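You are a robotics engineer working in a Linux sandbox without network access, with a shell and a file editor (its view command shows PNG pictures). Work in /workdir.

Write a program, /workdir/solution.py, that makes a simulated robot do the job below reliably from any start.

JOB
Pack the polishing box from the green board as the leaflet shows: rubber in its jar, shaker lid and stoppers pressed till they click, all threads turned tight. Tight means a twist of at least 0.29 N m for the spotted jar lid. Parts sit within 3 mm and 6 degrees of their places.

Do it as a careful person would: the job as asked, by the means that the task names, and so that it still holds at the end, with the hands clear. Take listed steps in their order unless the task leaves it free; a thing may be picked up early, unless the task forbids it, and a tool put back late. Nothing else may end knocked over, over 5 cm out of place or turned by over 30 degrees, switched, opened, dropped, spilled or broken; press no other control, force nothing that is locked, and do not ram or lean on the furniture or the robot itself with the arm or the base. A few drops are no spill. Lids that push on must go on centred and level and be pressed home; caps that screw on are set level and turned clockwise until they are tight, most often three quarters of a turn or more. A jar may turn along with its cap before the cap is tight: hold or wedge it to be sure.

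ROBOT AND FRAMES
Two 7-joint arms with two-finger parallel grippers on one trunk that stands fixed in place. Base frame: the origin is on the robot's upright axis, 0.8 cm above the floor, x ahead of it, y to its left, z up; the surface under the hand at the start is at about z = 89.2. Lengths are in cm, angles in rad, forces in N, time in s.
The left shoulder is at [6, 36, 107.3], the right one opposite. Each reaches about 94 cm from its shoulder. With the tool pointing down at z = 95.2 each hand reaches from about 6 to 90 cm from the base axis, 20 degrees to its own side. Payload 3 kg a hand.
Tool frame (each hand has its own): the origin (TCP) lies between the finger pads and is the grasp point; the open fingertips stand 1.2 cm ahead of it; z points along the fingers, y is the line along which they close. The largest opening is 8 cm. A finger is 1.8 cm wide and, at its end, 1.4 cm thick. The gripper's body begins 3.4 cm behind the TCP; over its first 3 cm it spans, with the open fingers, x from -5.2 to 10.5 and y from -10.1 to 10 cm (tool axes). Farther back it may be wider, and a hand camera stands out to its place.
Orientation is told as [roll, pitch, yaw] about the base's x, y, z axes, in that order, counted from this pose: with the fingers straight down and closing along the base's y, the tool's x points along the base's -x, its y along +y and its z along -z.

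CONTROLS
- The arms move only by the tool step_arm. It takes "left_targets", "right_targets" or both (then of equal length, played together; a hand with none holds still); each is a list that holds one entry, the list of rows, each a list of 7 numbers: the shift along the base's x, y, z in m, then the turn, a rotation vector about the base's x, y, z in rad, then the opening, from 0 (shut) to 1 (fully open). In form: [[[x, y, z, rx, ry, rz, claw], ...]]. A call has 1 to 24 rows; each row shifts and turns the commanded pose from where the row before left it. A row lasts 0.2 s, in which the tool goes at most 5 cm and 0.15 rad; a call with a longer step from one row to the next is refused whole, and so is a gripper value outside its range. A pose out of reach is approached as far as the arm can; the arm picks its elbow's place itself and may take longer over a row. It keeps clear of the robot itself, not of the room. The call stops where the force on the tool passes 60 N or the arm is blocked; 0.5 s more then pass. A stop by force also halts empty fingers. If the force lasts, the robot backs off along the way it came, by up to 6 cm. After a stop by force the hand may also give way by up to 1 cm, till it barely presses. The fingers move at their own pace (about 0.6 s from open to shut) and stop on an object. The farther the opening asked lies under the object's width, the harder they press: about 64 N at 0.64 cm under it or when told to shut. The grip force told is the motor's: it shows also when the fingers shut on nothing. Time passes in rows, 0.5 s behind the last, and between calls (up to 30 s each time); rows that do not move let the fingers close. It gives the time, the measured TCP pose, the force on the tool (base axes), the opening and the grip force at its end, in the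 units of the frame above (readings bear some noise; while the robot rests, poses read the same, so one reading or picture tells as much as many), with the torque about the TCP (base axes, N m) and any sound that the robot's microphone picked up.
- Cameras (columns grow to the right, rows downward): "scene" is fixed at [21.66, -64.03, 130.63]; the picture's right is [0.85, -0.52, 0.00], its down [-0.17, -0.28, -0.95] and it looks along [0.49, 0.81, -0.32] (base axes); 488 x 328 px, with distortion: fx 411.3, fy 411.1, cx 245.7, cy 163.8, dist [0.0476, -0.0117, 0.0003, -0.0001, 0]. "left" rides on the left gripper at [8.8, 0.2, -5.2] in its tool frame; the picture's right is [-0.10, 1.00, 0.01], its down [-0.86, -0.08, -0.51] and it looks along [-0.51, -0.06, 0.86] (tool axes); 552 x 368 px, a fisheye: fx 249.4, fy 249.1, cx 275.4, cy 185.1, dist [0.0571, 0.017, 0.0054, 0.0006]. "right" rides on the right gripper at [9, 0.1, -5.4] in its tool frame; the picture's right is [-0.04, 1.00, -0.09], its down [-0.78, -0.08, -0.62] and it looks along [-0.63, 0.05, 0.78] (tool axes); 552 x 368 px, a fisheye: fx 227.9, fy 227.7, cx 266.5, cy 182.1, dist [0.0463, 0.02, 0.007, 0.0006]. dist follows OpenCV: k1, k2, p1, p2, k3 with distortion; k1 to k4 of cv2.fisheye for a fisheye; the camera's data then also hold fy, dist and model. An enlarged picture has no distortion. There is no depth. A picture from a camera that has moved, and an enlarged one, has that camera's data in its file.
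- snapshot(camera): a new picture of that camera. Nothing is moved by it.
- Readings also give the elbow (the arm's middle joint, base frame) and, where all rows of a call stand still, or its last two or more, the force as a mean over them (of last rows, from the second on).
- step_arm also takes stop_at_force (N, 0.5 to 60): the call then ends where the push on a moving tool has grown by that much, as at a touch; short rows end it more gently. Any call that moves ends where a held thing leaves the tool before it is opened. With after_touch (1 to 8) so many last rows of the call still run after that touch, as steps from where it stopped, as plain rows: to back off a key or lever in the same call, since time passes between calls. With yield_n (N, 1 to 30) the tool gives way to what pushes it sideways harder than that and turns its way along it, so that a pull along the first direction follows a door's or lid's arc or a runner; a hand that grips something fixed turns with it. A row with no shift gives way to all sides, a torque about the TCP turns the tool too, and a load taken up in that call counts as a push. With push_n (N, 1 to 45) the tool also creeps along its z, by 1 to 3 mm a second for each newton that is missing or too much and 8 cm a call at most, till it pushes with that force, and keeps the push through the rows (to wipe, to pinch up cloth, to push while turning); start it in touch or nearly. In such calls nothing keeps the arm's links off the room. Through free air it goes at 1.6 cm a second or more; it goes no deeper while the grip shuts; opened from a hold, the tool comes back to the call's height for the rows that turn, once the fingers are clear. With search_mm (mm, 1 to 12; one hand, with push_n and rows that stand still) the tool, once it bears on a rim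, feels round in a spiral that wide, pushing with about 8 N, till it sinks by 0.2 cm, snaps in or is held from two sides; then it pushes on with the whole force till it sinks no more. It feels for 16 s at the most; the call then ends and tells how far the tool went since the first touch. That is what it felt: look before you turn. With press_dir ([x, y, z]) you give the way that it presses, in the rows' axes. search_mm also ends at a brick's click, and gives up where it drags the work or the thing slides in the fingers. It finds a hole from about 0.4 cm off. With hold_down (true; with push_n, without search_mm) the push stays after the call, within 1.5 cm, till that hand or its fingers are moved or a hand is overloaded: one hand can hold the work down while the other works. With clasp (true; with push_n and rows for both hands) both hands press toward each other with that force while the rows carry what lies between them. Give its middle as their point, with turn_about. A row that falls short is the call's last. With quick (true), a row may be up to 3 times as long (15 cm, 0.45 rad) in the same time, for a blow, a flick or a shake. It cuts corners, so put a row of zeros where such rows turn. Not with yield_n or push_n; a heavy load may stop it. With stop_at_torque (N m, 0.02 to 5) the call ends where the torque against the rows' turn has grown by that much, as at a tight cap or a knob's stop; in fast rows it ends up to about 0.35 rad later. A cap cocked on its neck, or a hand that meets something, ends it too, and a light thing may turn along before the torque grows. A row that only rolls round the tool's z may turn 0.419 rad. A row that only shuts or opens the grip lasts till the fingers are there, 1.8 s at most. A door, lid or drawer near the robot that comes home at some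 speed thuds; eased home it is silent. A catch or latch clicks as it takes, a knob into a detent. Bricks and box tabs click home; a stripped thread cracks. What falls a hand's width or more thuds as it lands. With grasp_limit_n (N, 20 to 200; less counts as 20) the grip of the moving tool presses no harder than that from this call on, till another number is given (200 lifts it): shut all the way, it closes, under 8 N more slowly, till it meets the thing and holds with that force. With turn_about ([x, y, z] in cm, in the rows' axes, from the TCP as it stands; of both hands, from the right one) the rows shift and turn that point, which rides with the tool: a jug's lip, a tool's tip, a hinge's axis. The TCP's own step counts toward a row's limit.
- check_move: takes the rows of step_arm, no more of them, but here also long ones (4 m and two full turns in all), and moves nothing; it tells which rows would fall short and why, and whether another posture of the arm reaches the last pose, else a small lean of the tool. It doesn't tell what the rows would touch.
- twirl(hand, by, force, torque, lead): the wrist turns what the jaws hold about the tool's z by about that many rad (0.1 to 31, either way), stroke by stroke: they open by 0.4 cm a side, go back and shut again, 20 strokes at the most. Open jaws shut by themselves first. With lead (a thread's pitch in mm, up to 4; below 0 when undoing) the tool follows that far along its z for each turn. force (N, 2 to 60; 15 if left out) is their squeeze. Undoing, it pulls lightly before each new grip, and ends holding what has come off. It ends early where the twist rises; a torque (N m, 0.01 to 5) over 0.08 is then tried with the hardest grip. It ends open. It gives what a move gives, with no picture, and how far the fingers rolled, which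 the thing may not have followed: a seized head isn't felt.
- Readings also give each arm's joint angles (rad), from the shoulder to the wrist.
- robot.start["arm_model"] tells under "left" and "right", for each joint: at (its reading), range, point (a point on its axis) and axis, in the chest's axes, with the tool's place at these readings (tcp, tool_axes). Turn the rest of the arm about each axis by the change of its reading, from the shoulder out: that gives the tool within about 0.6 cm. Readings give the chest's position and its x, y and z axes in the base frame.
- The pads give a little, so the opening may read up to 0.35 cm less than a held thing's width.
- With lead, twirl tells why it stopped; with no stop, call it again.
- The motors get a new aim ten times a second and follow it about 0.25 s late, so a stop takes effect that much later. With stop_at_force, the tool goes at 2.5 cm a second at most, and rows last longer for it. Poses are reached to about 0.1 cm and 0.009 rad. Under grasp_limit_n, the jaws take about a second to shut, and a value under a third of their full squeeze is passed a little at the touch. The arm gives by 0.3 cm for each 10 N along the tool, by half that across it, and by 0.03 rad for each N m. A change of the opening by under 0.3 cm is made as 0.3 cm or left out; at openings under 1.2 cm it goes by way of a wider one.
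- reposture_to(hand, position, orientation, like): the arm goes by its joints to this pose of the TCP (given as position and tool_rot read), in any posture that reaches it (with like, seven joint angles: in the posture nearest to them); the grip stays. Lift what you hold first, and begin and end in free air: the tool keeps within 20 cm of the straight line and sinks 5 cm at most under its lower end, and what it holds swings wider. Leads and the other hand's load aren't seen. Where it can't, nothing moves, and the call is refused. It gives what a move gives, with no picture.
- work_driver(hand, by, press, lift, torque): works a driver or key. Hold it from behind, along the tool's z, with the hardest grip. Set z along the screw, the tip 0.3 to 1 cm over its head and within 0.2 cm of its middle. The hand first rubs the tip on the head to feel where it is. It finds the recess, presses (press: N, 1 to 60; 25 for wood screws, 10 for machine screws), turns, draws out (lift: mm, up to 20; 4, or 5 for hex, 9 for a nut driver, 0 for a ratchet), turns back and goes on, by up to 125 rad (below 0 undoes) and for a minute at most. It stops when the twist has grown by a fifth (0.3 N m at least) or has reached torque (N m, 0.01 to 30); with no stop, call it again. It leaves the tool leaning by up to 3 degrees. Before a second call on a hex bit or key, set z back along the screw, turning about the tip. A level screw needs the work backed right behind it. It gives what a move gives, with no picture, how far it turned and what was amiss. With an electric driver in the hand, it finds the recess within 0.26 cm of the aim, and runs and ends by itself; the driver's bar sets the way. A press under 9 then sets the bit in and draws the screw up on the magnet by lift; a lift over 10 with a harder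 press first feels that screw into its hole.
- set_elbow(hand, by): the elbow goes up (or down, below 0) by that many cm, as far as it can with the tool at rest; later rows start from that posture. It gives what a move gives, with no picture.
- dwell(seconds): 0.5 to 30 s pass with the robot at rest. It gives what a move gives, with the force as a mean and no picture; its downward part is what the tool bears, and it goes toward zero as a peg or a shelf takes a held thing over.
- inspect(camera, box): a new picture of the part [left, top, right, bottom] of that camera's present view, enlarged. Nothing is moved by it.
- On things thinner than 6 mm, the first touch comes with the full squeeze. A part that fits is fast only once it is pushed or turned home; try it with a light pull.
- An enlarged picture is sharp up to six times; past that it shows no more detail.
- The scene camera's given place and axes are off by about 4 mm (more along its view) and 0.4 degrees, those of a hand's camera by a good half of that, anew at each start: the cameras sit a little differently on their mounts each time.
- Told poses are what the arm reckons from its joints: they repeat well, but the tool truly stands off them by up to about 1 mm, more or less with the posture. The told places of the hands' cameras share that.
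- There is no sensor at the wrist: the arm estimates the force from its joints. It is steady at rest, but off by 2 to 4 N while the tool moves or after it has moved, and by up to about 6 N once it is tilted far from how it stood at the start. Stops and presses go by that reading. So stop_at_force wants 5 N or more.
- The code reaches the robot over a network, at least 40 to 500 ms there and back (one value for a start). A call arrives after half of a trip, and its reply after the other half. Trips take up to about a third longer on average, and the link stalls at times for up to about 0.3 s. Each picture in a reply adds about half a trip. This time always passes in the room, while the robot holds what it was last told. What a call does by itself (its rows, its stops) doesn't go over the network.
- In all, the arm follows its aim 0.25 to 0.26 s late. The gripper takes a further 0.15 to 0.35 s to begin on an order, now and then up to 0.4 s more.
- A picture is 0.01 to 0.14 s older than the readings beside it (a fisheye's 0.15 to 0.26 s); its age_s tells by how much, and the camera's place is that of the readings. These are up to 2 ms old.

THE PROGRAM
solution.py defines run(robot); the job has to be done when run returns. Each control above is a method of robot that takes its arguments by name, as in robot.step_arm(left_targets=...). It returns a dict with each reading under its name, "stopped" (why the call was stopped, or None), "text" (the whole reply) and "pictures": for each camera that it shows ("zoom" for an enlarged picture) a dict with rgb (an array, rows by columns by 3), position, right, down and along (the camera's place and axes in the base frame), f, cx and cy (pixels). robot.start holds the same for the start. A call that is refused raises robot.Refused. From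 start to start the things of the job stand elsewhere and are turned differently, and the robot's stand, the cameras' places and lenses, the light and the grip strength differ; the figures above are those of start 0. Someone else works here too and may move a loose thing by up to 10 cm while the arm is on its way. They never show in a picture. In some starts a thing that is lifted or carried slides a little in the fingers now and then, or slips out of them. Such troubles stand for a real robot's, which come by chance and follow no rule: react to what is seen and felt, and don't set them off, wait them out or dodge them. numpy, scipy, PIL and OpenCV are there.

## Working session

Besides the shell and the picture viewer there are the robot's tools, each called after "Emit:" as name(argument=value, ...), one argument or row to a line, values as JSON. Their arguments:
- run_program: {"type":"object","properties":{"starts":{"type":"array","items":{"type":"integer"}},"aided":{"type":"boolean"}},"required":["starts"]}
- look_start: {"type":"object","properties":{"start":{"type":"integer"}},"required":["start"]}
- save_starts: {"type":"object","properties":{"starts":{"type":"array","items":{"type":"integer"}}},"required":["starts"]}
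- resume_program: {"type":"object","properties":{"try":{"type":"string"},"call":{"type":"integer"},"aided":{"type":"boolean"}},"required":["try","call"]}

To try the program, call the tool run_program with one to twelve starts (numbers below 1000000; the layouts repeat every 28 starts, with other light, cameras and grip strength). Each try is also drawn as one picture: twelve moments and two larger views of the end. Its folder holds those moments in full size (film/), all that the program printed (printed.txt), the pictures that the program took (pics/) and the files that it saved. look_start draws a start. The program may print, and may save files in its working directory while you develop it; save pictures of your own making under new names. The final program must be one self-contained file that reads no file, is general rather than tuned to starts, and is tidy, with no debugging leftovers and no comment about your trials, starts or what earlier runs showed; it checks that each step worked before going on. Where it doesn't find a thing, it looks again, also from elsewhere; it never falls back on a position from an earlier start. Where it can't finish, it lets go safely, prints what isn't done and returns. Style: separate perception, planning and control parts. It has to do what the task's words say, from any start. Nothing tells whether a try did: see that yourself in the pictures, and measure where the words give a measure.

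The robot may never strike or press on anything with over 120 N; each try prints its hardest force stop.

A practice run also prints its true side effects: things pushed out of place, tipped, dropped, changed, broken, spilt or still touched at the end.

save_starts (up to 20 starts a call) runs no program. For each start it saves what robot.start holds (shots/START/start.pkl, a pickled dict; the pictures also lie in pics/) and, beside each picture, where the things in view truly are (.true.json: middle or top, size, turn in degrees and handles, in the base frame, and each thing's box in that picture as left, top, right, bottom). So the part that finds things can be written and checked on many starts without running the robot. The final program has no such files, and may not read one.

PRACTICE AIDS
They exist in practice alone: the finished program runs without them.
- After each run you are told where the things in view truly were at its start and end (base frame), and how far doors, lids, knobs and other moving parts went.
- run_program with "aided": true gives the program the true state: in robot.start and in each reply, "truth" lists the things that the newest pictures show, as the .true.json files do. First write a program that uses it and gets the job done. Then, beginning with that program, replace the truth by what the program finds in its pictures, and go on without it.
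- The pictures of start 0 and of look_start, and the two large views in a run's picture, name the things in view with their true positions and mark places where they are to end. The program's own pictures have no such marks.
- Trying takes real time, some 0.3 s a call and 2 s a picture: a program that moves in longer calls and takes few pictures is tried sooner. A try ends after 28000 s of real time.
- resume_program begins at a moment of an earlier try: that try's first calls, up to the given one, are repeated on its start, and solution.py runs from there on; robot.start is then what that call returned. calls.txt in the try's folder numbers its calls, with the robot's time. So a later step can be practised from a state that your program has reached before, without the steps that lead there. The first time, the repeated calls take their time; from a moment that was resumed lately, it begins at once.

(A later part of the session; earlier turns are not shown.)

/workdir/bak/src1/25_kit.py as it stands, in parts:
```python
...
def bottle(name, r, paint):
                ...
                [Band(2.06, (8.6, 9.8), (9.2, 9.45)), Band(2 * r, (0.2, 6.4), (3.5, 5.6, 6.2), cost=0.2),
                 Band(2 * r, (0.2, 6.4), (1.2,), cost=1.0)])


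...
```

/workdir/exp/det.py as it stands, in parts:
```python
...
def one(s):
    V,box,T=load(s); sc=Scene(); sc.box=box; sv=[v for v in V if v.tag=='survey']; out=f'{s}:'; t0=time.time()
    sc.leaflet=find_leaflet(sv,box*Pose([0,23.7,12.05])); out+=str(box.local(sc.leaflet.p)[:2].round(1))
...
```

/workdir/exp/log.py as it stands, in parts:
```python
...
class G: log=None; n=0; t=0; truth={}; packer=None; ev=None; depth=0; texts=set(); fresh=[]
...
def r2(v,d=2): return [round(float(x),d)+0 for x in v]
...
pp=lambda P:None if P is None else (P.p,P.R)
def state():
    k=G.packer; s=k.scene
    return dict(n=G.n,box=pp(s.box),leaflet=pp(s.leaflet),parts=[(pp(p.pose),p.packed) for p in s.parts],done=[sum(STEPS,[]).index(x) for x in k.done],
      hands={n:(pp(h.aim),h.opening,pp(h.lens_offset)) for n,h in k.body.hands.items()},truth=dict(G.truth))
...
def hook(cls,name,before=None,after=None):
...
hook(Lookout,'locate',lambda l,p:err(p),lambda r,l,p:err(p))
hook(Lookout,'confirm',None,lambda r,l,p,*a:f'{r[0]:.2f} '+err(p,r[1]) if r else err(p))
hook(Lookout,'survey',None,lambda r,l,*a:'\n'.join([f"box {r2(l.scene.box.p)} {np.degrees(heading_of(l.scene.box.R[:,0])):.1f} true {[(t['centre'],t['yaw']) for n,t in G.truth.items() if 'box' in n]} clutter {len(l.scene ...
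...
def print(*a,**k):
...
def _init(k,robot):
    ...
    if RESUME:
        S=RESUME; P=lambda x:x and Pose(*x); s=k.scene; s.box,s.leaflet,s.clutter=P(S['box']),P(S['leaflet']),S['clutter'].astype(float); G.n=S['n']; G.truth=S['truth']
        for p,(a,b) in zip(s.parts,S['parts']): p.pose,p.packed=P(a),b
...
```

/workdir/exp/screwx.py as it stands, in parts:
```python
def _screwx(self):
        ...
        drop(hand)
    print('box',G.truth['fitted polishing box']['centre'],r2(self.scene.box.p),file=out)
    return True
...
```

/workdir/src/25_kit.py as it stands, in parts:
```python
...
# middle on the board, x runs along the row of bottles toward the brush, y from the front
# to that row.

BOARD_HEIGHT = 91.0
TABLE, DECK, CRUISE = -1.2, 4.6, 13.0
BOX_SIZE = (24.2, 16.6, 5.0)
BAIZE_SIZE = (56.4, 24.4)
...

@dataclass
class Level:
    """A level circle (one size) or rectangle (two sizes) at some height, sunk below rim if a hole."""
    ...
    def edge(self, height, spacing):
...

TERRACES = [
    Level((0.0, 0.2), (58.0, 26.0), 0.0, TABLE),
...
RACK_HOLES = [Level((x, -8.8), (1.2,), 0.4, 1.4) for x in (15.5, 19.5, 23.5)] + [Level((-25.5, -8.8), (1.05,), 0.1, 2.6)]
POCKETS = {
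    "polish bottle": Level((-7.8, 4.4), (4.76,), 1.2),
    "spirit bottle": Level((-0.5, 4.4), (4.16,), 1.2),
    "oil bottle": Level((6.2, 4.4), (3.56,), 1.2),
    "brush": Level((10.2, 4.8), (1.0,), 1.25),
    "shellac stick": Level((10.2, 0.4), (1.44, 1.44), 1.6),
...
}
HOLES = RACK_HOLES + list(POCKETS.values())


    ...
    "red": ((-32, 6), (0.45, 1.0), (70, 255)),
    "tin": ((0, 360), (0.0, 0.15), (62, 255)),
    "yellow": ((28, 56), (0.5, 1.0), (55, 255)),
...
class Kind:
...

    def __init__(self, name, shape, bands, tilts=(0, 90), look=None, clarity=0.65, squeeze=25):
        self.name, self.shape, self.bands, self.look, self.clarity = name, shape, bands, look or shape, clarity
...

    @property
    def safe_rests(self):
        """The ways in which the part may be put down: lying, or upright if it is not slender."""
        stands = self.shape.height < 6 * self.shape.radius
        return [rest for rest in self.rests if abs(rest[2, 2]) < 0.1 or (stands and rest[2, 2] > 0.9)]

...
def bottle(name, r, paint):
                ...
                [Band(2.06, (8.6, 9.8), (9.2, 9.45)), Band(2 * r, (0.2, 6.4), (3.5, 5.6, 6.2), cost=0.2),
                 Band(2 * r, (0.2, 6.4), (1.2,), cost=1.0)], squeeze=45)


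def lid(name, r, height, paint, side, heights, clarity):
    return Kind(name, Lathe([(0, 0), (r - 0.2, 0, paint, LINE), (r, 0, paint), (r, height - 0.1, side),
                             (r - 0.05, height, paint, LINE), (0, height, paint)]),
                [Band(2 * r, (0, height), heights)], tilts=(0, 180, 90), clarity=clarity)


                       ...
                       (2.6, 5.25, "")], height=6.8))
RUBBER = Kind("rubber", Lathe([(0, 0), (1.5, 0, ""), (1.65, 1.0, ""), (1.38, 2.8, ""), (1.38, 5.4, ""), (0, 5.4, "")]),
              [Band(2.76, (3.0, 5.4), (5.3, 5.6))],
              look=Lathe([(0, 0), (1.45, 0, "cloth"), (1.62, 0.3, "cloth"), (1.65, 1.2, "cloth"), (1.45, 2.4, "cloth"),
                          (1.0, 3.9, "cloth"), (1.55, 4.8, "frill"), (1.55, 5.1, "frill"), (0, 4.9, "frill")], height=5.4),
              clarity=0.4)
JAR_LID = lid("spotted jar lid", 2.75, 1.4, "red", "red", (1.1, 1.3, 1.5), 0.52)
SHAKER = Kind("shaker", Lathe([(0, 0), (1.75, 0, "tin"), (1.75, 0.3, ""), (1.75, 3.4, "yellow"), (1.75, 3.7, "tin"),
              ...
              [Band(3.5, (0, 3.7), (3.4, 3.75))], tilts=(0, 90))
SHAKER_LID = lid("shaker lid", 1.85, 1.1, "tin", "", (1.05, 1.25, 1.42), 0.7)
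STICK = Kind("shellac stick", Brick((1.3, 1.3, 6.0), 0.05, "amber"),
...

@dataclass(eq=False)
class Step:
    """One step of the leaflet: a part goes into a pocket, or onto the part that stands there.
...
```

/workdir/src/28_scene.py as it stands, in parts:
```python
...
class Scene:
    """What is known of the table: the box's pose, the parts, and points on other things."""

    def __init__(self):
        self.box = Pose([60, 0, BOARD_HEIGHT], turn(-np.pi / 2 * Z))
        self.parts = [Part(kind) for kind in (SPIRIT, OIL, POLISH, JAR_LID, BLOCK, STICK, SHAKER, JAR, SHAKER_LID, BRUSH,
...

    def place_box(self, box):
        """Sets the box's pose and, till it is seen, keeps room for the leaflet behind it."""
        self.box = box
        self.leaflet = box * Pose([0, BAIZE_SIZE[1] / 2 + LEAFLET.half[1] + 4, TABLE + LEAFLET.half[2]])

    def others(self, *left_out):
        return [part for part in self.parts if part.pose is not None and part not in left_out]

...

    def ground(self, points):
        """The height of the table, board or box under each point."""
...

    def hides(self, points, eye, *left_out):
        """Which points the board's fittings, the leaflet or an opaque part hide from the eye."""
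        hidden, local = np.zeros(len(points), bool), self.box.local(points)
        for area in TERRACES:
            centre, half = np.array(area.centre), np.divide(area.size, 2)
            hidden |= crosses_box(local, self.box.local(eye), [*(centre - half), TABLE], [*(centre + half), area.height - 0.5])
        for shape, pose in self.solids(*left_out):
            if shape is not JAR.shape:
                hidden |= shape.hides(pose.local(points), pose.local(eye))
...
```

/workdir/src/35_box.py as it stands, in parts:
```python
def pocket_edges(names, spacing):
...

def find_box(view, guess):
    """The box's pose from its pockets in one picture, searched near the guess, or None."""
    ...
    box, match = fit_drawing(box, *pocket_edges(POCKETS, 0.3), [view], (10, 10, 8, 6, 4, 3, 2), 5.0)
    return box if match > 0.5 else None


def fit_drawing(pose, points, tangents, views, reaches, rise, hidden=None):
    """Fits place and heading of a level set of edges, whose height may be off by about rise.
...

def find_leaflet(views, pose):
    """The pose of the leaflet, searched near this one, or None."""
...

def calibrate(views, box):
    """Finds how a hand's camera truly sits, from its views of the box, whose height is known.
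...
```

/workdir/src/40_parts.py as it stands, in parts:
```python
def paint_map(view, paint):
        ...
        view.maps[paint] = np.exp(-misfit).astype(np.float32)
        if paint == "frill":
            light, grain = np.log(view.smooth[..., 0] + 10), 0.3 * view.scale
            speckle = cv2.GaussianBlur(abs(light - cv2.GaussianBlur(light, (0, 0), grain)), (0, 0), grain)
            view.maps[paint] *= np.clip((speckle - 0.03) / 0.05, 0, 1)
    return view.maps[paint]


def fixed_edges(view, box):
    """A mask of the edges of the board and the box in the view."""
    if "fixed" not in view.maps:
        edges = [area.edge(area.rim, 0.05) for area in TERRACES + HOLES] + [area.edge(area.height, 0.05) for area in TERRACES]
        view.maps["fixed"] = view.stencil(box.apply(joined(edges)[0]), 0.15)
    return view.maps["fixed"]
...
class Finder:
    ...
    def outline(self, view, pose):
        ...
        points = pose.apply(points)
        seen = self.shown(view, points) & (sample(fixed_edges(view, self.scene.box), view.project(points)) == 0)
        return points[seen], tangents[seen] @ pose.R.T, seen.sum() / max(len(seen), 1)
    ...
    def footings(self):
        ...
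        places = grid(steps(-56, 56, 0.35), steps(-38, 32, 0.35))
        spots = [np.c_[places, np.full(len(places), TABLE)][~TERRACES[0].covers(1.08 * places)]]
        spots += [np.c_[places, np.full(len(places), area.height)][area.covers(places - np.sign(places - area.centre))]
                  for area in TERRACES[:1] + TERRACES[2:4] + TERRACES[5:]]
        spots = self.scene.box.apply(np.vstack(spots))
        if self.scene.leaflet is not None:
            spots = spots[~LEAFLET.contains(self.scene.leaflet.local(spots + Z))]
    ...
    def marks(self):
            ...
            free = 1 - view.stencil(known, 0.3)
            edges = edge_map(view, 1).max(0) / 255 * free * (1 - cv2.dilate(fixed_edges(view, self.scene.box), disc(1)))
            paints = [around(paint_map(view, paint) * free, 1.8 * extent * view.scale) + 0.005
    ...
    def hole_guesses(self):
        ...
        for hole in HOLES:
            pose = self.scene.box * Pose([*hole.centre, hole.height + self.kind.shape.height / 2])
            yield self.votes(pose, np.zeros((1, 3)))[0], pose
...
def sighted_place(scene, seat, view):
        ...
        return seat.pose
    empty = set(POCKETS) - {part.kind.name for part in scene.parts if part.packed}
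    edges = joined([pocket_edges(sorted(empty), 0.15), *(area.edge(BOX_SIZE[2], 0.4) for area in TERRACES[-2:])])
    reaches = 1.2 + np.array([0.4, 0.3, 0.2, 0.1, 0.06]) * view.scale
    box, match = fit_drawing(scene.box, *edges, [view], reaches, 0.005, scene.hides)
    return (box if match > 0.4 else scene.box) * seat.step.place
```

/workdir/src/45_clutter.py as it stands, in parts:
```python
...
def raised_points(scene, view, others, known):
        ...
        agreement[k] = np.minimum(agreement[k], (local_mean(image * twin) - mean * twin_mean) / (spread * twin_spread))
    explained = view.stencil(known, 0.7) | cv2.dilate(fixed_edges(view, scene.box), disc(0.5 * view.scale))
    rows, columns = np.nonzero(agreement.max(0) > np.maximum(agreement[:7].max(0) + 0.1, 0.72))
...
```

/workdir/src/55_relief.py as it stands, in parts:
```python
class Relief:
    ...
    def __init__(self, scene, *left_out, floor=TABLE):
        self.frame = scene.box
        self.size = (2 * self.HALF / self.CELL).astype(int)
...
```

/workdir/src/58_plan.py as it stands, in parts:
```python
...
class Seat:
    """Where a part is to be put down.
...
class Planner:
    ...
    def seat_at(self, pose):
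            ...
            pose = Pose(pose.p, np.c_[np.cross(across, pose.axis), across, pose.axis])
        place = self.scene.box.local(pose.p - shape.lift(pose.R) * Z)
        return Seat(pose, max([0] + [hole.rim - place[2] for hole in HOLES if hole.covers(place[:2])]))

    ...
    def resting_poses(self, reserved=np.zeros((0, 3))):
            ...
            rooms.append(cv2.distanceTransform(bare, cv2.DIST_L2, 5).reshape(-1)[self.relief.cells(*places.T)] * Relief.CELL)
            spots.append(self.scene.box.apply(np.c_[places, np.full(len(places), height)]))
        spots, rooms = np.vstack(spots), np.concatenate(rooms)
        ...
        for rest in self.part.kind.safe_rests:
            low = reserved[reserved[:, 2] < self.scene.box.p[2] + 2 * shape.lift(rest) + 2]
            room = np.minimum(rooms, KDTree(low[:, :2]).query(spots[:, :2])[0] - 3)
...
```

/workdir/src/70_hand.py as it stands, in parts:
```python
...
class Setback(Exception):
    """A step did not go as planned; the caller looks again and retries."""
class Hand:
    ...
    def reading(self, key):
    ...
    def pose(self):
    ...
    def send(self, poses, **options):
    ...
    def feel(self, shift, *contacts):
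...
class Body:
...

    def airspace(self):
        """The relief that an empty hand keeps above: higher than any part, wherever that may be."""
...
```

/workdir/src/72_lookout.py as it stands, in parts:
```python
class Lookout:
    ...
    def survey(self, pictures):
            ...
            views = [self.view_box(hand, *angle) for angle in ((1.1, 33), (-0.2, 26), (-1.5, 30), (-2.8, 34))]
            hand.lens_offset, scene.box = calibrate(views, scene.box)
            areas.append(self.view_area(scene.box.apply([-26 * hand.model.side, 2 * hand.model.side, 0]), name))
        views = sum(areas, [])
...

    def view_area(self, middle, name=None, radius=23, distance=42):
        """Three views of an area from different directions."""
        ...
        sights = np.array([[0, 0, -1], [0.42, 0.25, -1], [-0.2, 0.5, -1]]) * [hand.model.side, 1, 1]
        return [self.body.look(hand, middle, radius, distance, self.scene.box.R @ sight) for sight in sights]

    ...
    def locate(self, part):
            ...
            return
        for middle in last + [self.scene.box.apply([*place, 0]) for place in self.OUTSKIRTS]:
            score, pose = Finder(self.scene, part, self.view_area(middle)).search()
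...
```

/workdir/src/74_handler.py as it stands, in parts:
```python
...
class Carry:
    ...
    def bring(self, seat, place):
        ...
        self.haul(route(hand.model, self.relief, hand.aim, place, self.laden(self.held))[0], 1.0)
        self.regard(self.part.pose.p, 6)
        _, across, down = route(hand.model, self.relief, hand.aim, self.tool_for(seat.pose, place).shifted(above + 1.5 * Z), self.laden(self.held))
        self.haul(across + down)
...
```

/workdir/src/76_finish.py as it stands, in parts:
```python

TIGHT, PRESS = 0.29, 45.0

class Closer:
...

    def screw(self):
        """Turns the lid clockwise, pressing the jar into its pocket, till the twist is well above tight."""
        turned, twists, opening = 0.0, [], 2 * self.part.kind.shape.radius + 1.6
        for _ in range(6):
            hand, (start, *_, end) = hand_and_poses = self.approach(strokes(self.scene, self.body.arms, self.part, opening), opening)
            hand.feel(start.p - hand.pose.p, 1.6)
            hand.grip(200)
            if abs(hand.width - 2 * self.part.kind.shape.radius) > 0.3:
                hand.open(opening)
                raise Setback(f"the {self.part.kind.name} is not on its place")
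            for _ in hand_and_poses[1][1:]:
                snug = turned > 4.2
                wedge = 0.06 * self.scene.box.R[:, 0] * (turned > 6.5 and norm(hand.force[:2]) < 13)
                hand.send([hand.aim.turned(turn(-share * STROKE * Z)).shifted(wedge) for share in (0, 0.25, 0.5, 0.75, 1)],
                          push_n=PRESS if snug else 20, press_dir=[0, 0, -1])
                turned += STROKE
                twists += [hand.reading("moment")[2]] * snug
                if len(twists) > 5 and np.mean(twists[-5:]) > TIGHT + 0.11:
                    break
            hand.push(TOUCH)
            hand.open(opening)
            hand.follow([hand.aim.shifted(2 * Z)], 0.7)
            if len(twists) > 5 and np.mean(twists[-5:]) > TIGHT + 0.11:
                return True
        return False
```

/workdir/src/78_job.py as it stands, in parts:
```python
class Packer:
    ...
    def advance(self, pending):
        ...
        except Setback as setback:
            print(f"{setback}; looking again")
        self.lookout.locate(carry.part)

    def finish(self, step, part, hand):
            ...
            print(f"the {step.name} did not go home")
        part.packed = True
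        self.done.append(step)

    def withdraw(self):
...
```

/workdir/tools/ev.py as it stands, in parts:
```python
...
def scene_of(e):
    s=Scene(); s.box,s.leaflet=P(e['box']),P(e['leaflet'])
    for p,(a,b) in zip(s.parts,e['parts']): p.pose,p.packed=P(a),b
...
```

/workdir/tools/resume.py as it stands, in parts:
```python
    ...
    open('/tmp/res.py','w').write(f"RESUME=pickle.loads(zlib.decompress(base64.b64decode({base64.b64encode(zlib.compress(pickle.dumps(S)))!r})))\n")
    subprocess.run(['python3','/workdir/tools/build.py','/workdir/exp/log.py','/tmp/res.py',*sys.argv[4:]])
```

```bash
cd /workdir && ./py - <<'EOF'
from ed import *
between('src/25_kit.py','TERRACES = [','POCKETS = {','''BOARD, BAIZE = Level((0.0, 0.2), (58.0, 26.0), 0.0, TABLE), Level((0.0, 0.2), BAIZE_SIZE, 0.0, 0.0)
RACKS = [Level((19.5, -8.8), (12.0, 3.2), 1.4, 0.0), Level((-25.5, -8.8), (3.6, 3.6), 2.6, 0.0)]
WALLS, INSET = Level((0.0, 0.0), BOX_SIZE[:2], BOX_SIZE[2], 0.0), Level((0.0, 0.0), (22.6, 15.0), DECK, BOX_SIZE[2])
TERRACES = [BOARD, BAIZE, *RACKS, WALLS, INSET]
RACK_HOLES = [Level((x, -8.8), (1.2,), 0.4, 1.4) for x in (15.5, 19.5, 23.5)] + [Level((-25.5, -8.8), (1.05,), 0.1, 2.6)]
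''')
sub('src/25_kit.py','@dataclass\nclass Level','@dataclass(eq=False)\nclass Level','HOLES = RACK_HOLES + list(POCKETS.values())\n','HOLES = [*RACK_HOLES, *POCKETS.values()]\nOF_BOX = {WALLS, INSET, *POCKETS.values()}\n',
'''# to that row.
''','''# to that row. The board's frame is the box's as it stands at first.
''',
'''    "tin": (''','''    "spotted": ((-32, 6), (0.35, 1.0), (70, 255)),
    "tin": (''',
'def lid(name, r, height, paint, side, heights, clarity):','def lid(name, r, height, paint, side, top, heights, clarity):','(0, height, paint)]),','(0, height, top)]),',
'"red", "red", (1.1, 1.3, 1.5), 0.52)','"red", "red", "spotted", (1.1, 1.3, 1.5), 0.6)','"tin", "", (1.05','"tin", "", "tin", (1.05',
'''Lathe([(0, 0), (1.5, 0, ""), (1.65, 1.0, ""), (1.38, 2.8, ""), (1.38, 5.4, ""), (0, 5.4, "")])''','''Lathe([(0, 0), (1.4, 0, ""), (1.45, 1.0, ""), (1.38, 2.8, ""), (1.38, 5.4, ""), (0, 5.4, "")])''',
'''(1.45, 0, "cloth"), (1.62, 0.3, "cloth"), (1.65, 1.2, "cloth"), (1.45, 2.4, "cloth"),
                          (1.0, 3.9, "cloth"), (1.55, 4.8, "frill"), (1.55, 5.1, "frill")''','''(1.15, 0, "cloth"), (1.35, 0.3, "cloth"), (1.42, 1.2, "cloth"), (1.28, 2.4, "cloth"),
                          (0.85, 3.9, "cloth"), (1.35, 4.8, "frill"), (1.35, 5.1, "frill")''','squeeze=25','squeeze=45',"cost=1.0)], squeeze=45)","cost=1.0)])")
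between('src/28_scene.py','    def ground','    def hides','''    def frame(self, area):
        return self.box if area in OF_BOX else self.board

    def covers(self, area, points):
        return area.covers(self.frame(area).local(points)[..., :2])

    def ground(self, points):
        """The height of the table, board or box under each point."""
        places = [frame.local(points)[..., :2] for frame in (self.board, self.box)]
        heights = np.full(places[0].shape[:-1], TABLE)
        for area in TERRACES + HOLES:
            heights[area.covers(places[area in OF_BOX])] = area.height
        return self.board.p[2] + heights

''')
sub('src/28_scene.py','''self.box = Pose([60, 0, BOARD''','''self.board = self.box = Pose([60, 0, BOARD''','the box\'s pose, the parts','the poses of board and box, the parts',
'''        """Sets the box's pose and, till it is seen, keeps room for the leaflet behind it."""
        self.box = box
''','''        """Sets box and board and, till it is seen, keeps room for the leaflet behind them."""
        self.board = self.box = box
''','''    def others(self''','''    def move_box(self, box):
        """Moves the box on the board, with all that is packed in it."""
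        for part in self.parts:
            if part.packed:
                part.pose = box * self.box.inverse() * part.pose
        self.box = box

    def others(self''',
'''        hidden, local = np.zeros(len(points), bool), self.box.local(points)
        for area in TERRACES:
            centre, half = np.array(area.centre), np.divide(area.size, 2)
            hidden |= crosses_box(local, self.box.local(eye),''','''        hidden = np.zeros(len(points), bool)
        for area in (BOARD, *RACKS, WALLS):
            frame, centre, half = self.frame(area), np.array(area.centre), np.divide(area.size, 2)
            hidden |= crosses_box(frame.local(points), frame.local(eye),''')
sub('src/40_parts.py','def fixed_edges(view, box):','def fixed_edges(view, scene):',
'''        edges = [area.edge(area.rim, 0.05) for area in TERRACES + HOLES] + [area.edge(area.height, 0.05) for area in TERRACES]
        view.maps["fixed"] = view.stencil(box.apply(joined(edges)[0]), 0.15)''','''        edges = [(area, area.rim) for area in TERRACES + HOLES] + [(area, area.height) for area in TERRACES]
        view.maps["fixed"] = view.stencil(np.vstack([scene.frame(area).apply(area.edge(z, 0.05)[0]) for area, z in edges]), 0.15)''',
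'sample(fixed_edges(view, self.scene.box)','sample(fixed_edges(view, self.scene)','cv2.dilate(fixed_edges(view, self.scene.box)','cv2.dilate(fixed_edges(view, self.scene)',
'''        spots = [np.c_[places, np.full(len(places), TABLE)][~TERRACES[0].covers(1.08 * places)]]
        spots += [np.c_[places, np.full(len(places), area.height)][area.covers(places - np.sign(places - area.centre))]
                  for area in TERRACES[:1] + TERRACES[2:4] + TERRACES[5:]]
        spots = self.scene.box.apply(np.vstack(spots))
''','''        floors = [(BOARD, TABLE, ~BOARD.covers(1.08 * places))]
        floors += [(area, area.height, area.covers(places - np.sign(places - area.centre))) for area in (BOARD, *RACKS, INSET)]
        spots = np.vstack([self.scene.frame(area).apply(np.insert(places[these], 2, z, 1)) for area, z, these in floors])
''','pose = self.scene.box * Pose([*hole','pose = self.scene.frame(hole) * Pose([*hole','TERRACES[-2:]','(WALLS, INSET)',
'''        if paint == "frill":
            light, grain = np.log(view.smooth[..., 0] + 10), 0.3 * view.scale
''','''        light, grain = np.log(view.smooth[..., 0] + 10), 0.3 * view.scale
        if paint == "spotted":
            view.maps[paint] = np.minimum(2 * cv2.GaussianBlur(view.maps[paint], (0, 0), grain), 1)
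        if paint in ("frill", "spotted"):
''')
sub('src/45_clutter.py','fixed_edges(view, scene.box)','fixed_edges(view, scene)')
sub('src/55_relief.py','self.frame = scene.box','self.frame = scene.board','''        for area in TERRACES:
            low, high = (np.round((area.centre + side * np.array(area.size) + self.HALF) / self.CELL).astype(int)
                         for side in (-0.5, 0.5))
            self.heights[low[0]:high[0], low[1]:high[1]] = area.height
''','''        for area in TERRACES:
            rim = (self.frame.local(scene.frame(area).apply(area.edge(0, 0.1)[0]))[:, :2] + self.HALF) / self.CELL
            cv2.fillConvexPoly(self.heights, (rim - 0.5 * np.sign(rim - rim.mean(0)))[:, ::-1].astype(np.int32), area.height)
''')
sub('src/58_plan.py','''        place = self.scene.box.local(pose.p - shape.lift(pose.R) * Z)
        return Seat(pose, max([0] + [hole.rim - place[2] for hole in HOLES if hole.covers(place[:2])]))''','''        foot = pose.p[2] - shape.lift(pose.R) - self.scene.board.p[2]
        return Seat(pose, max([0] + [hole.rim - foot for hole in HOLES if self.scene.covers(hole, pose.p)]))''','self.scene.box.apply(np.c_[places','self.scene.board.apply(np.c_[places','< self.scene.box.p[2] + 2 *','< self.scene.board.p[2] + 2 *')
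sub('src/72_lookout.py','''            hand.lens_offset, scene.box = calibrate(views, scene.box)
''','''            hand.lens_offset, box = calibrate(views, scene.box)
            scene.place_box(box)
''','self.scene.box.R @ sight','self.scene.board.R @ sight','self.scene.box.apply([*place, 0])','self.scene.board.apply([*place, 0])','''    def view_area(''','''    def follow_box(self, hand):
        """Finds the box anew after it may have moved."""
        scene = self.scene
        for spin in (-0.2, 1.1, -1.5):
            view = self.view_box(hand, spin, 30)
            guess = find_box(view, scene.box, 0.25) or scene.box
            box, match = fit_box(scene, Pose([*guess.p[:2], scene.box.p[2]], guess.R), view, 0.8)
            if match > 0.5:
                return scene.move_box(box)
        raise Setback("the box was lost from sight")

    def view_area(''')
sub('src/35_box.py','def find_box(view, guess):','def find_box(view, guess, least=0.5):','return box if match > 0.5 else None','return box if match > least else None','''def find_leaflet(''','''def fit_box(scene, guess, view, slack):
    """The box's pose within slack cm of the guess, from its rim and its empty pockets; and the match."""
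    empty = set(POCKETS) - {part.kind.name for part in scene.parts if part.packed}
    edges = joined([pocket_edges(sorted(empty), 0.15), WALLS.edge(WALLS.height, 0.4), INSET.edge(INSET.rim, 0.4)])
    return fit_drawing(guess, *edges, [view], 1.2 + np.geomspace(slack, 0.06, 6) * view.scale, 0.005, scene.hides)


def find_leaflet(''')
between('src/40_parts.py','    empty = set(POCKETS)','    return (box if','    box, match = fit_box(scene, scene.box, view, 0.4)\n')
between('src/76_finish.py','    def screw',None,'''    def screw(self):
        """Runs the lid down its thread, then tightens it; tells whether the twist got high enough."""
        turned, idle = 0.0, []
        while turned < RUN_DOWN:
            hand, room = self.take_lid()
            while turned < RUN_DOWN and room >= 2 * STROKE:
                idle.append(self.twist(hand, 2 * STROKE, 20))
                turned, room = turned + 2 * STROKE, room - 2 * STROKE
            self.leave_lid(hand)
        for wedge in (24, 26, 28, 30):
            twists = [twist for side in (1, -1) for twist in self.tighten(side * wedge * self.scene.box.R[:, 0])]
            if np.mean(twists[2:]) - np.mean(idle[:7]) > TIGHT:
                return True
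        return False

    def tighten(self, wedge):
        """Turns on while this sideways force wedges the jar in its pocket; gives the twists felt."""
        hand, room = self.take_lid()
        hand.push(PRESS)
        for _ in range(6):
            lacking = (wedge + hand.force) * [1, 1, 0]
            if norm(lacking) > 2.5:
                hand.send([hand.aim.shifted(0.015 * lacking)] * 2, push_n=PRESS, press_dir=[0, 0, -1])
        twists = [self.twist(hand, min(STROKE, room / 4), PRESS) for _ in range(4)]
        self.leave_lid(hand)
        return twists

    def take_lid(self):
        """Grips the lid with all force; gives the hand and how far it can turn."""
        width = 2 * self.part.kind.shape.radius
        hand, poses = self.approach(strokes(self.scene, self.body.arms, self.part, width + 1.8), width + 1.8)
        stopped = hand.feel(poses[0].p - hand.pose.p, 1.6) > 0.3
        if not stopped:
            hand.grip(200)
        if stopped or abs(hand.width - width) > 0.4:
            hand.open(width + 1.8)
            raise Setback(f"the {self.part.kind.name} is not on its place")
        return hand, STROKE * (len(poses) - 1)

    @staticmethod
    def twist(hand, angle, force):
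        """Turns clockwise while pushing down; gives the twist at the end."""
        hand.send([hand.aim.turned(turn(-share * angle * Z)) for share in (0, 0.25, 0.5, 0.75, 1)], push_n=force, press_dir=[0, 0, -1])
        return hand.reading("moment")[2]

    def leave_lid(self, hand):
        hand.send([hand.aim.shifted(0.015 * hand.force * [1, 1, 0])] * 4, push_n=TOUCH, press_dir=[0, 0, -1])
        hand.open(hand.width + 1.8)
        hand.follow([hand.aim.shifted(2 * Z)], 0.7)
''')
sub('src/76_finish.py','TIGHT, PRESS = 0.29, 45.0','TIGHT, PRESS, RUN_DOWN = 0.29, 45.0, 4.9')
sub('src/78_job.py','''        part.packed = True
        self.done.append(step)
''','''        part.pose, part.packed = self.scene.box * step.place, True
        self.done.append(step)
        if step.finish == "screw":
            self.lookout.follow_box(self.body.working)
''','''            print(f"{setback}; looking again")
''','''            print(f"{setback}; looking again")
            self.lookout.follow_box(self.body.working)
''')
sub('src/70_hand.py','''    def airspace(self):''','''    @property
    def working(self):
        return min(self.hands.values(), key=lambda hand: hand.is_parked)

    def airspace(self):''')
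sub('src/74_handler.py','''        self.regard(self.part.pose.p, 6)
''','')
sub('exp/log.py',"box=pp(s.box),","box=pp(s.box),board=pp(s.board),","s.box,s.leaflet,s.clutter=P(S['box']),","s.board=P(S.get('board',S['box'])); s.box,s.leaflet,s.clutter=P(S['box']),",
"hook(Lookout,'confirm'","hook(Lookout,'follow_box',None,lambda r,l,h:f\"{r2(l.scene.box.p)} true {G.truth['fitted polishing box']['centre']} first {r2(l.scene.board.p)}\")\nhook(Closer,'tighten',None,lambda r,c,w:f\"{r2(r)} rel {(G.truth['spotted jar lid']['yaw']-G.truth['jar']['yaw'])%360}\" if G.truth else r2(r))\nhook(Lookout,'confirm'")
sub('exp/log.py',"G.truth['fitted polishing box']['centre']","G.truth.get('fitted polishing box',{}).get('centre')")
sub('tools/ev.py',"s=Scene(); s.box,","s=Scene(); s.board=P(e.get('board',e['box'])); s.box,")
sub('exp/planx.py','sc.box=box;','sc.board=sc.box=box;')
EOF
grep -n "\.box *=" exp/*.py | cut -c1-140; cat exp/det.py; ./py tools/build.py lib
```

```text
exp/dbg.py:6:    s,i=map(int,a.split(':')); V,box,T=load(s); sc=Scene(); sc.box=box; sv=[v for v in V if v.tag=='survey']; sc.leaflet=find_l
exp/det.py:11:    V,box,T=load(s); sc=Scene(); sc.box=box; sv=[v for v in V if v.tag=='survey']; out=f'{s}:'; t0=time.time()
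exp/planx.py:6:    cal,box=pickle.load(open(RUNS[s]+'/cal.pkl','rb')); sc=Scene(); sc.board=sc.box=box; sc.leaflet=box*Pose([0,23.7,12.05])
import sys,time; sys.path.insert(0,'tools')
from data import *
cv2.setNumThreads(1); import os; SECOND=os.environ.get('SECOND')
def draw(v,sc,k=2):
    im=cv2.resize(v.rgb,None,fx=k,fy=k,interpolation=cv2.INTER_CUBIC)
    for p in sc.others():
        P,_=p.kind.look.outline(p.pose.local(v.pose.p),.25)
        for u in v.project(p.pose.apply(P)): cv2.circle(im,tuple(np.round((u+.5)*k-.5).astype(int).tolist()),1,(0,255,0),-1)
    return im
def one(s):
    V,box,T=load(s); sc=Scene(); sc.box=box; sv=[v for v in V if v.tag=='survey']; out=f'{s}:'; t0=time.time()
    sc.leaflet=find_leaflet(sv,box*Pose([0,23.7,12.05])); out+=str(box.local(sc.leaflet.p)[:2].round(1))
    for p in sc.parts:
        key={'jar':'small rubber jar','rubber':'small polishing rubber','shaker':'pumice shaker'}.get(p.kind.name,p.kind.name)
        ts=[t for t in T if key in t['name']]; R=[]
        f=Finder(sc,p,sv); score,p.pose=f.search(); R=[0,(0,)]
        if score<LIKELY: p.pose=None
        if SECOND and p.pose and (p.kind is not STOPPER or p is sc.parts[-1]): R[1]=Finder(sc,Part(p.kind),sv).search()
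        nm=p.kind.name.replace('spotted ','').replace(' bottle','').replace('shellac ','').replace('cork ','')
        if p.pose is None: out+=f' !!{nm} none {score:.2f}'; continue
        t=min(ts,key=lambda t:norm(p.pose.p-t['centre'])); e=norm(p.pose.p-t['centre']); tl=np.degrees(angle_between(p.pose.axis,Z)); dt=abs(tl-t['tilt'])
        if isinstance(p.kind.shape,Brick): dt=min(dt,abs(180-tl-t['tilt']))
        bad=e>.33 or dt>7
        out+=f" {nm[:7]} {score:.2f}/{R[1][0]:.2f}".replace('0.','.')+(f" !!e{e:.2f} t{tl:.0f}/{t['tilt']}" if bad else '')
    pickle.dump([(p.pose.p,p.pose.R) if p.pose else None for p in sc.parts],open(RUNS[s]+'/det.pkl','wb'))
    sheet([draw(v,sc) for v in sv],3,f'pics/d{s}.png',.6)
    return out+f' {time.time()-t0:.0f}s'
if __name__=='__main__':
    from multiprocessing import Pool
    with Pool(2) as P:
        for o in P.imap(one,[int(a) for a in sys.argv[1:]] or sorted(RUNS)): print(o,flush=True)
```

```bash
cd /workdir && sed -i 's/sc.box=box;/sc.board=sc.box=box;/' exp/det.py exp/dbg.py && ./py exp/det.py > /tmp/det.txt; python3 - <<'EOF'
import re
for l in open('/tmp/det.txt'):
    print(l.split(':')[0],*[m[0].replace('/.00','').strip() for m in re.finditer(r' (jar lid|rubber) [\d./]+( !!e\S+ t\S+)?| \w+ [\d./]+ !!e\S+ t\S+|!![\w ]+ none \S+',l)],end=' | ')
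EOF
cat > exp/inh.py <<'EOF'
from ev import *
from collections import defaultdict
R=defaultdict(list); C=defaultdict(list); K=defaultdict(list)
for d in runs(*sys.argv[1:]):
    E=[e for e in events(d) if e['kind']=='view']; prev=None
    for e in E:
        if e['part'] is None: continue
        s=scene_of(e); p=s.parts[e['part']]; t=true_of(e,p)
        if 'confirm' in e['stack']:
            v=view_of(e); pose=p.pose; ok=norm(pose.p-t['centre'])<.5; 
            for vv,tag in ((v,'' if ok else '!'),(view_of([x for x in E if x['n']<e['n'] and 'regard' in x['stack']][-2]),'h')):
                f=Finder(s,p,[vv],True); q=f.fit(pose,(.1,.1,.15,.02,.02,.02)); C[p.kind.name+tag].append(f'{f.match(q):.2f}/{f.paint_votes(vv,q,np.zeros((1,3)),True)[0]:.1f}'.replace('0.','.'))
for k in sorted(C): print(k,*C[k])
EOF
./py exp/inh.py 017 018
```

```text
1 jar lid .91 !!rubber none 0.38 | 2 jar lid .98 rubber 1.00 !!e0.39 t0/0 | 3 jar lid .91 rubber .68 | 4 jar lid .92 rubber .65 | 5 jar lid .98 rubber .67 !!e0.43 t0/0 stopper .80 !!e0.23 t10/0 | 6 jar lid .95 rubber .92 !!e0.48 t0/0 | 7 jar lid 1.02 rubber .71 | 8 jar lid .81 !!rubber none 0.47 | 9 jar lid .92 rubber .58 !!e0.36 t0/0 | 10 jar lid .93 rubber .94 !!e0.43 t0/0 | 11 jar lid .68 rubber .71 !!e0.44 t0/0 | 12 jar lid .91 rubber 1.03 stopper .91 !!e0.60 t60/0 | 13 jar lid .90 rubber .62 !!e0.37 t0/0 | 14 jar lid .92 !!rubber none 0.47 | 15 jar lid 1.01 !!rubber none 0.35 stopper .89 !!e0.22 t9/0 | 16 jar lid .85 rubber .69 !!e0.48 t0/0 | 17 jar lid .88 rubber .97 | 18 jar lid .89 rubber .88 !!e0.40 t0/0 | 19 jar lid .94 rubber .98 !!e0.40 t0/0 | 21 jar lid 1.03 rubber .81 !!e0.39 t0/0 stopper .83 !!e0.09 t7/0 | 26 jar lid .82 !!rubber none 0.30 | 28 jar lid 1.00 !!rubber none 0.47 | Traceback (most recent call last):
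  File "/workdir/exp/inh.py", line 8, in <module>
    s=scene_of(e); p=s.parts[e['part']]; t=true_of(e,p)
                                           ~~~~~~~^^^^^
  File "/workdir/tools/ev.py", line 28, in true_of
    return min(T,key=lambda t:norm((near if near is not None else part.pose.p)-t['centre']))
  File "/workdir/tools/ev.py", line 28, in <lambda>
    return min(T,key=lambda t:norm((near if near is not None else part.pose.p)-t['centre']))
                                                                  ^^^^^^^^^^^
AttributeError: 'NoneType' object has no attribute 'p'
```

```bash
cd /workdir && cat > /tmp/a.py <<'EOF'
from ev import *
ims=[]
for d in ('017_start2','018_start5','018_start6','018_start1'):
    E=events(d); V=[e for e in E if e['kind']=='view' and (('take' in e['stack'] and e['part']==10) or e['stack']==['survey']) and 'rubber' in e['truth']]; row=[]
    for e in V[::-1]:
        t=e['truth']['rubber']; v=view_of(e); c=np.array(t['centre']); v.pose=v.told*P(E[-1]['hands'][e['hand']][2])
        if not v.shows(c[None]).all() or len(row)==5: continue
        pose=Pose(c); pts=pose.apply(RUBBER.look.outline(pose.local(v.pose.p),.3)[0]); u=v.project(c); k=300/(8*v.scale_at(c))
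        im=cv2.warpAffine(v.rgb,np.array([[k,0,150-k*u[0]],[0,k,150-k*u[1]]]),(300,300),flags=cv2.INTER_CUBIC); im=(255*(im/255)**.6).astype(np.uint8)
        for q in (v.project(pts)-u)*k+150: cv2.circle(im,(int(q[0]),int(q[1])),1,(0,255,0),-1)
        cv2.putText(im,f"{(np.degrees(heading_of(v.pose.p-c))-t['yaw'])%360:.0f}",(5,20),0,.6,(255,255,0),2); row.append(im)
    ims+=(row+[0*row[0]]*5)[:5]; print(t['size'],t['yaw'],[P(e['parts'][10][0]).p-c for e in V[-2:-1]][0]@turn(np.radians(t['yaw'])*Z))
sheet(ims,5)
EOF
./py /tmp/a.py; sed -i "s/if e\['part'\] is None: continue/if 'confirm' not in e['stack']: continue/" exp/inh.py; ./py exp/inh.py 017 018
```

```text
[3.6, 3.9, 5.5] 85.0 [ 0.06 -0.19 -0.05]
[3.6, 3.9, 5.5] 124.0 [-0.01 -0.15 -0.09]
[3.6, 3.9, 5.5] -169.0 [ 0.02 -0.24  0.02]
[3.6, 3.9, 5.5] -25.0 [-0.15 -0.16 -0.01]
brush .82/.9
brushh .27/.2
cork block .28/.9
cork block! .05/.9
cork blockh .21/.8 .04/1.0
jar 1.26/1.0 1.22/1.0 1.27/1.0 1.27/1.0 1.22/1.0 1.20/.9 1.05/.8 1.23/.9 .71/.5
jarh .25/.1 .22/.1 .23/.1 .26/.1 .24/.2 .28/.1 .16/.1 .25/.1 .28/.0
oil bottle .62/1.0
oil bottle! .07/.6
oil bottleh .33/.7 .21/.9
polish bottle .72/.7
polish bottle! .18/.7
polish bottleh .18/1.0 .25/.4
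rubber .00/.6 .15/.4 .00/.6 .02/.6 .12/.8 .04/.5 .02/.7
rubber! .02/.5
rubberh .02/.1 .02/.1 .05/.1 .02/.1 .06/.1 .10/.0 .02/.1 .02/.1
shaker .80/1.0 .91/.9 .85/.9
shaker lid .77/.9 .94/1.0 1.05/1.0
shaker lid! .18/.7 .44/.7
shaker lidh .28/.3 .41/.9 .33/.7 .28/.3 .40/.7
shaker! .57/.9 .64/.8
shakerh .14/.2 .13/.7 .23/.1 .28/.4 .36/.5
shellac stick! .75/.2 .83/.9
shellac stickh .00/.0 .51/.4
spirit bottle .69/.9
spirit bottle! .10/.7
spirit bottleh .32/.4 .19/.6
spotted jar lid 1.18/1.0 1.20/1.0 1.23/.9 .94/1.0 .73/.8 1.25/1.0 1.20/1.0
spotted jar lidh .51/.7 .62/1.0 .38/.5 .63/.9 .52/.7 .37/.5 .44/.5
stopper 1.06/.7 .82/.6 1.01/.9
stopper! .32/.5 .54/.5 .47/.5
stopperh .47/.2 .22/.1 .67/1.0 .32/.0 .25/.0 .37/.1
```

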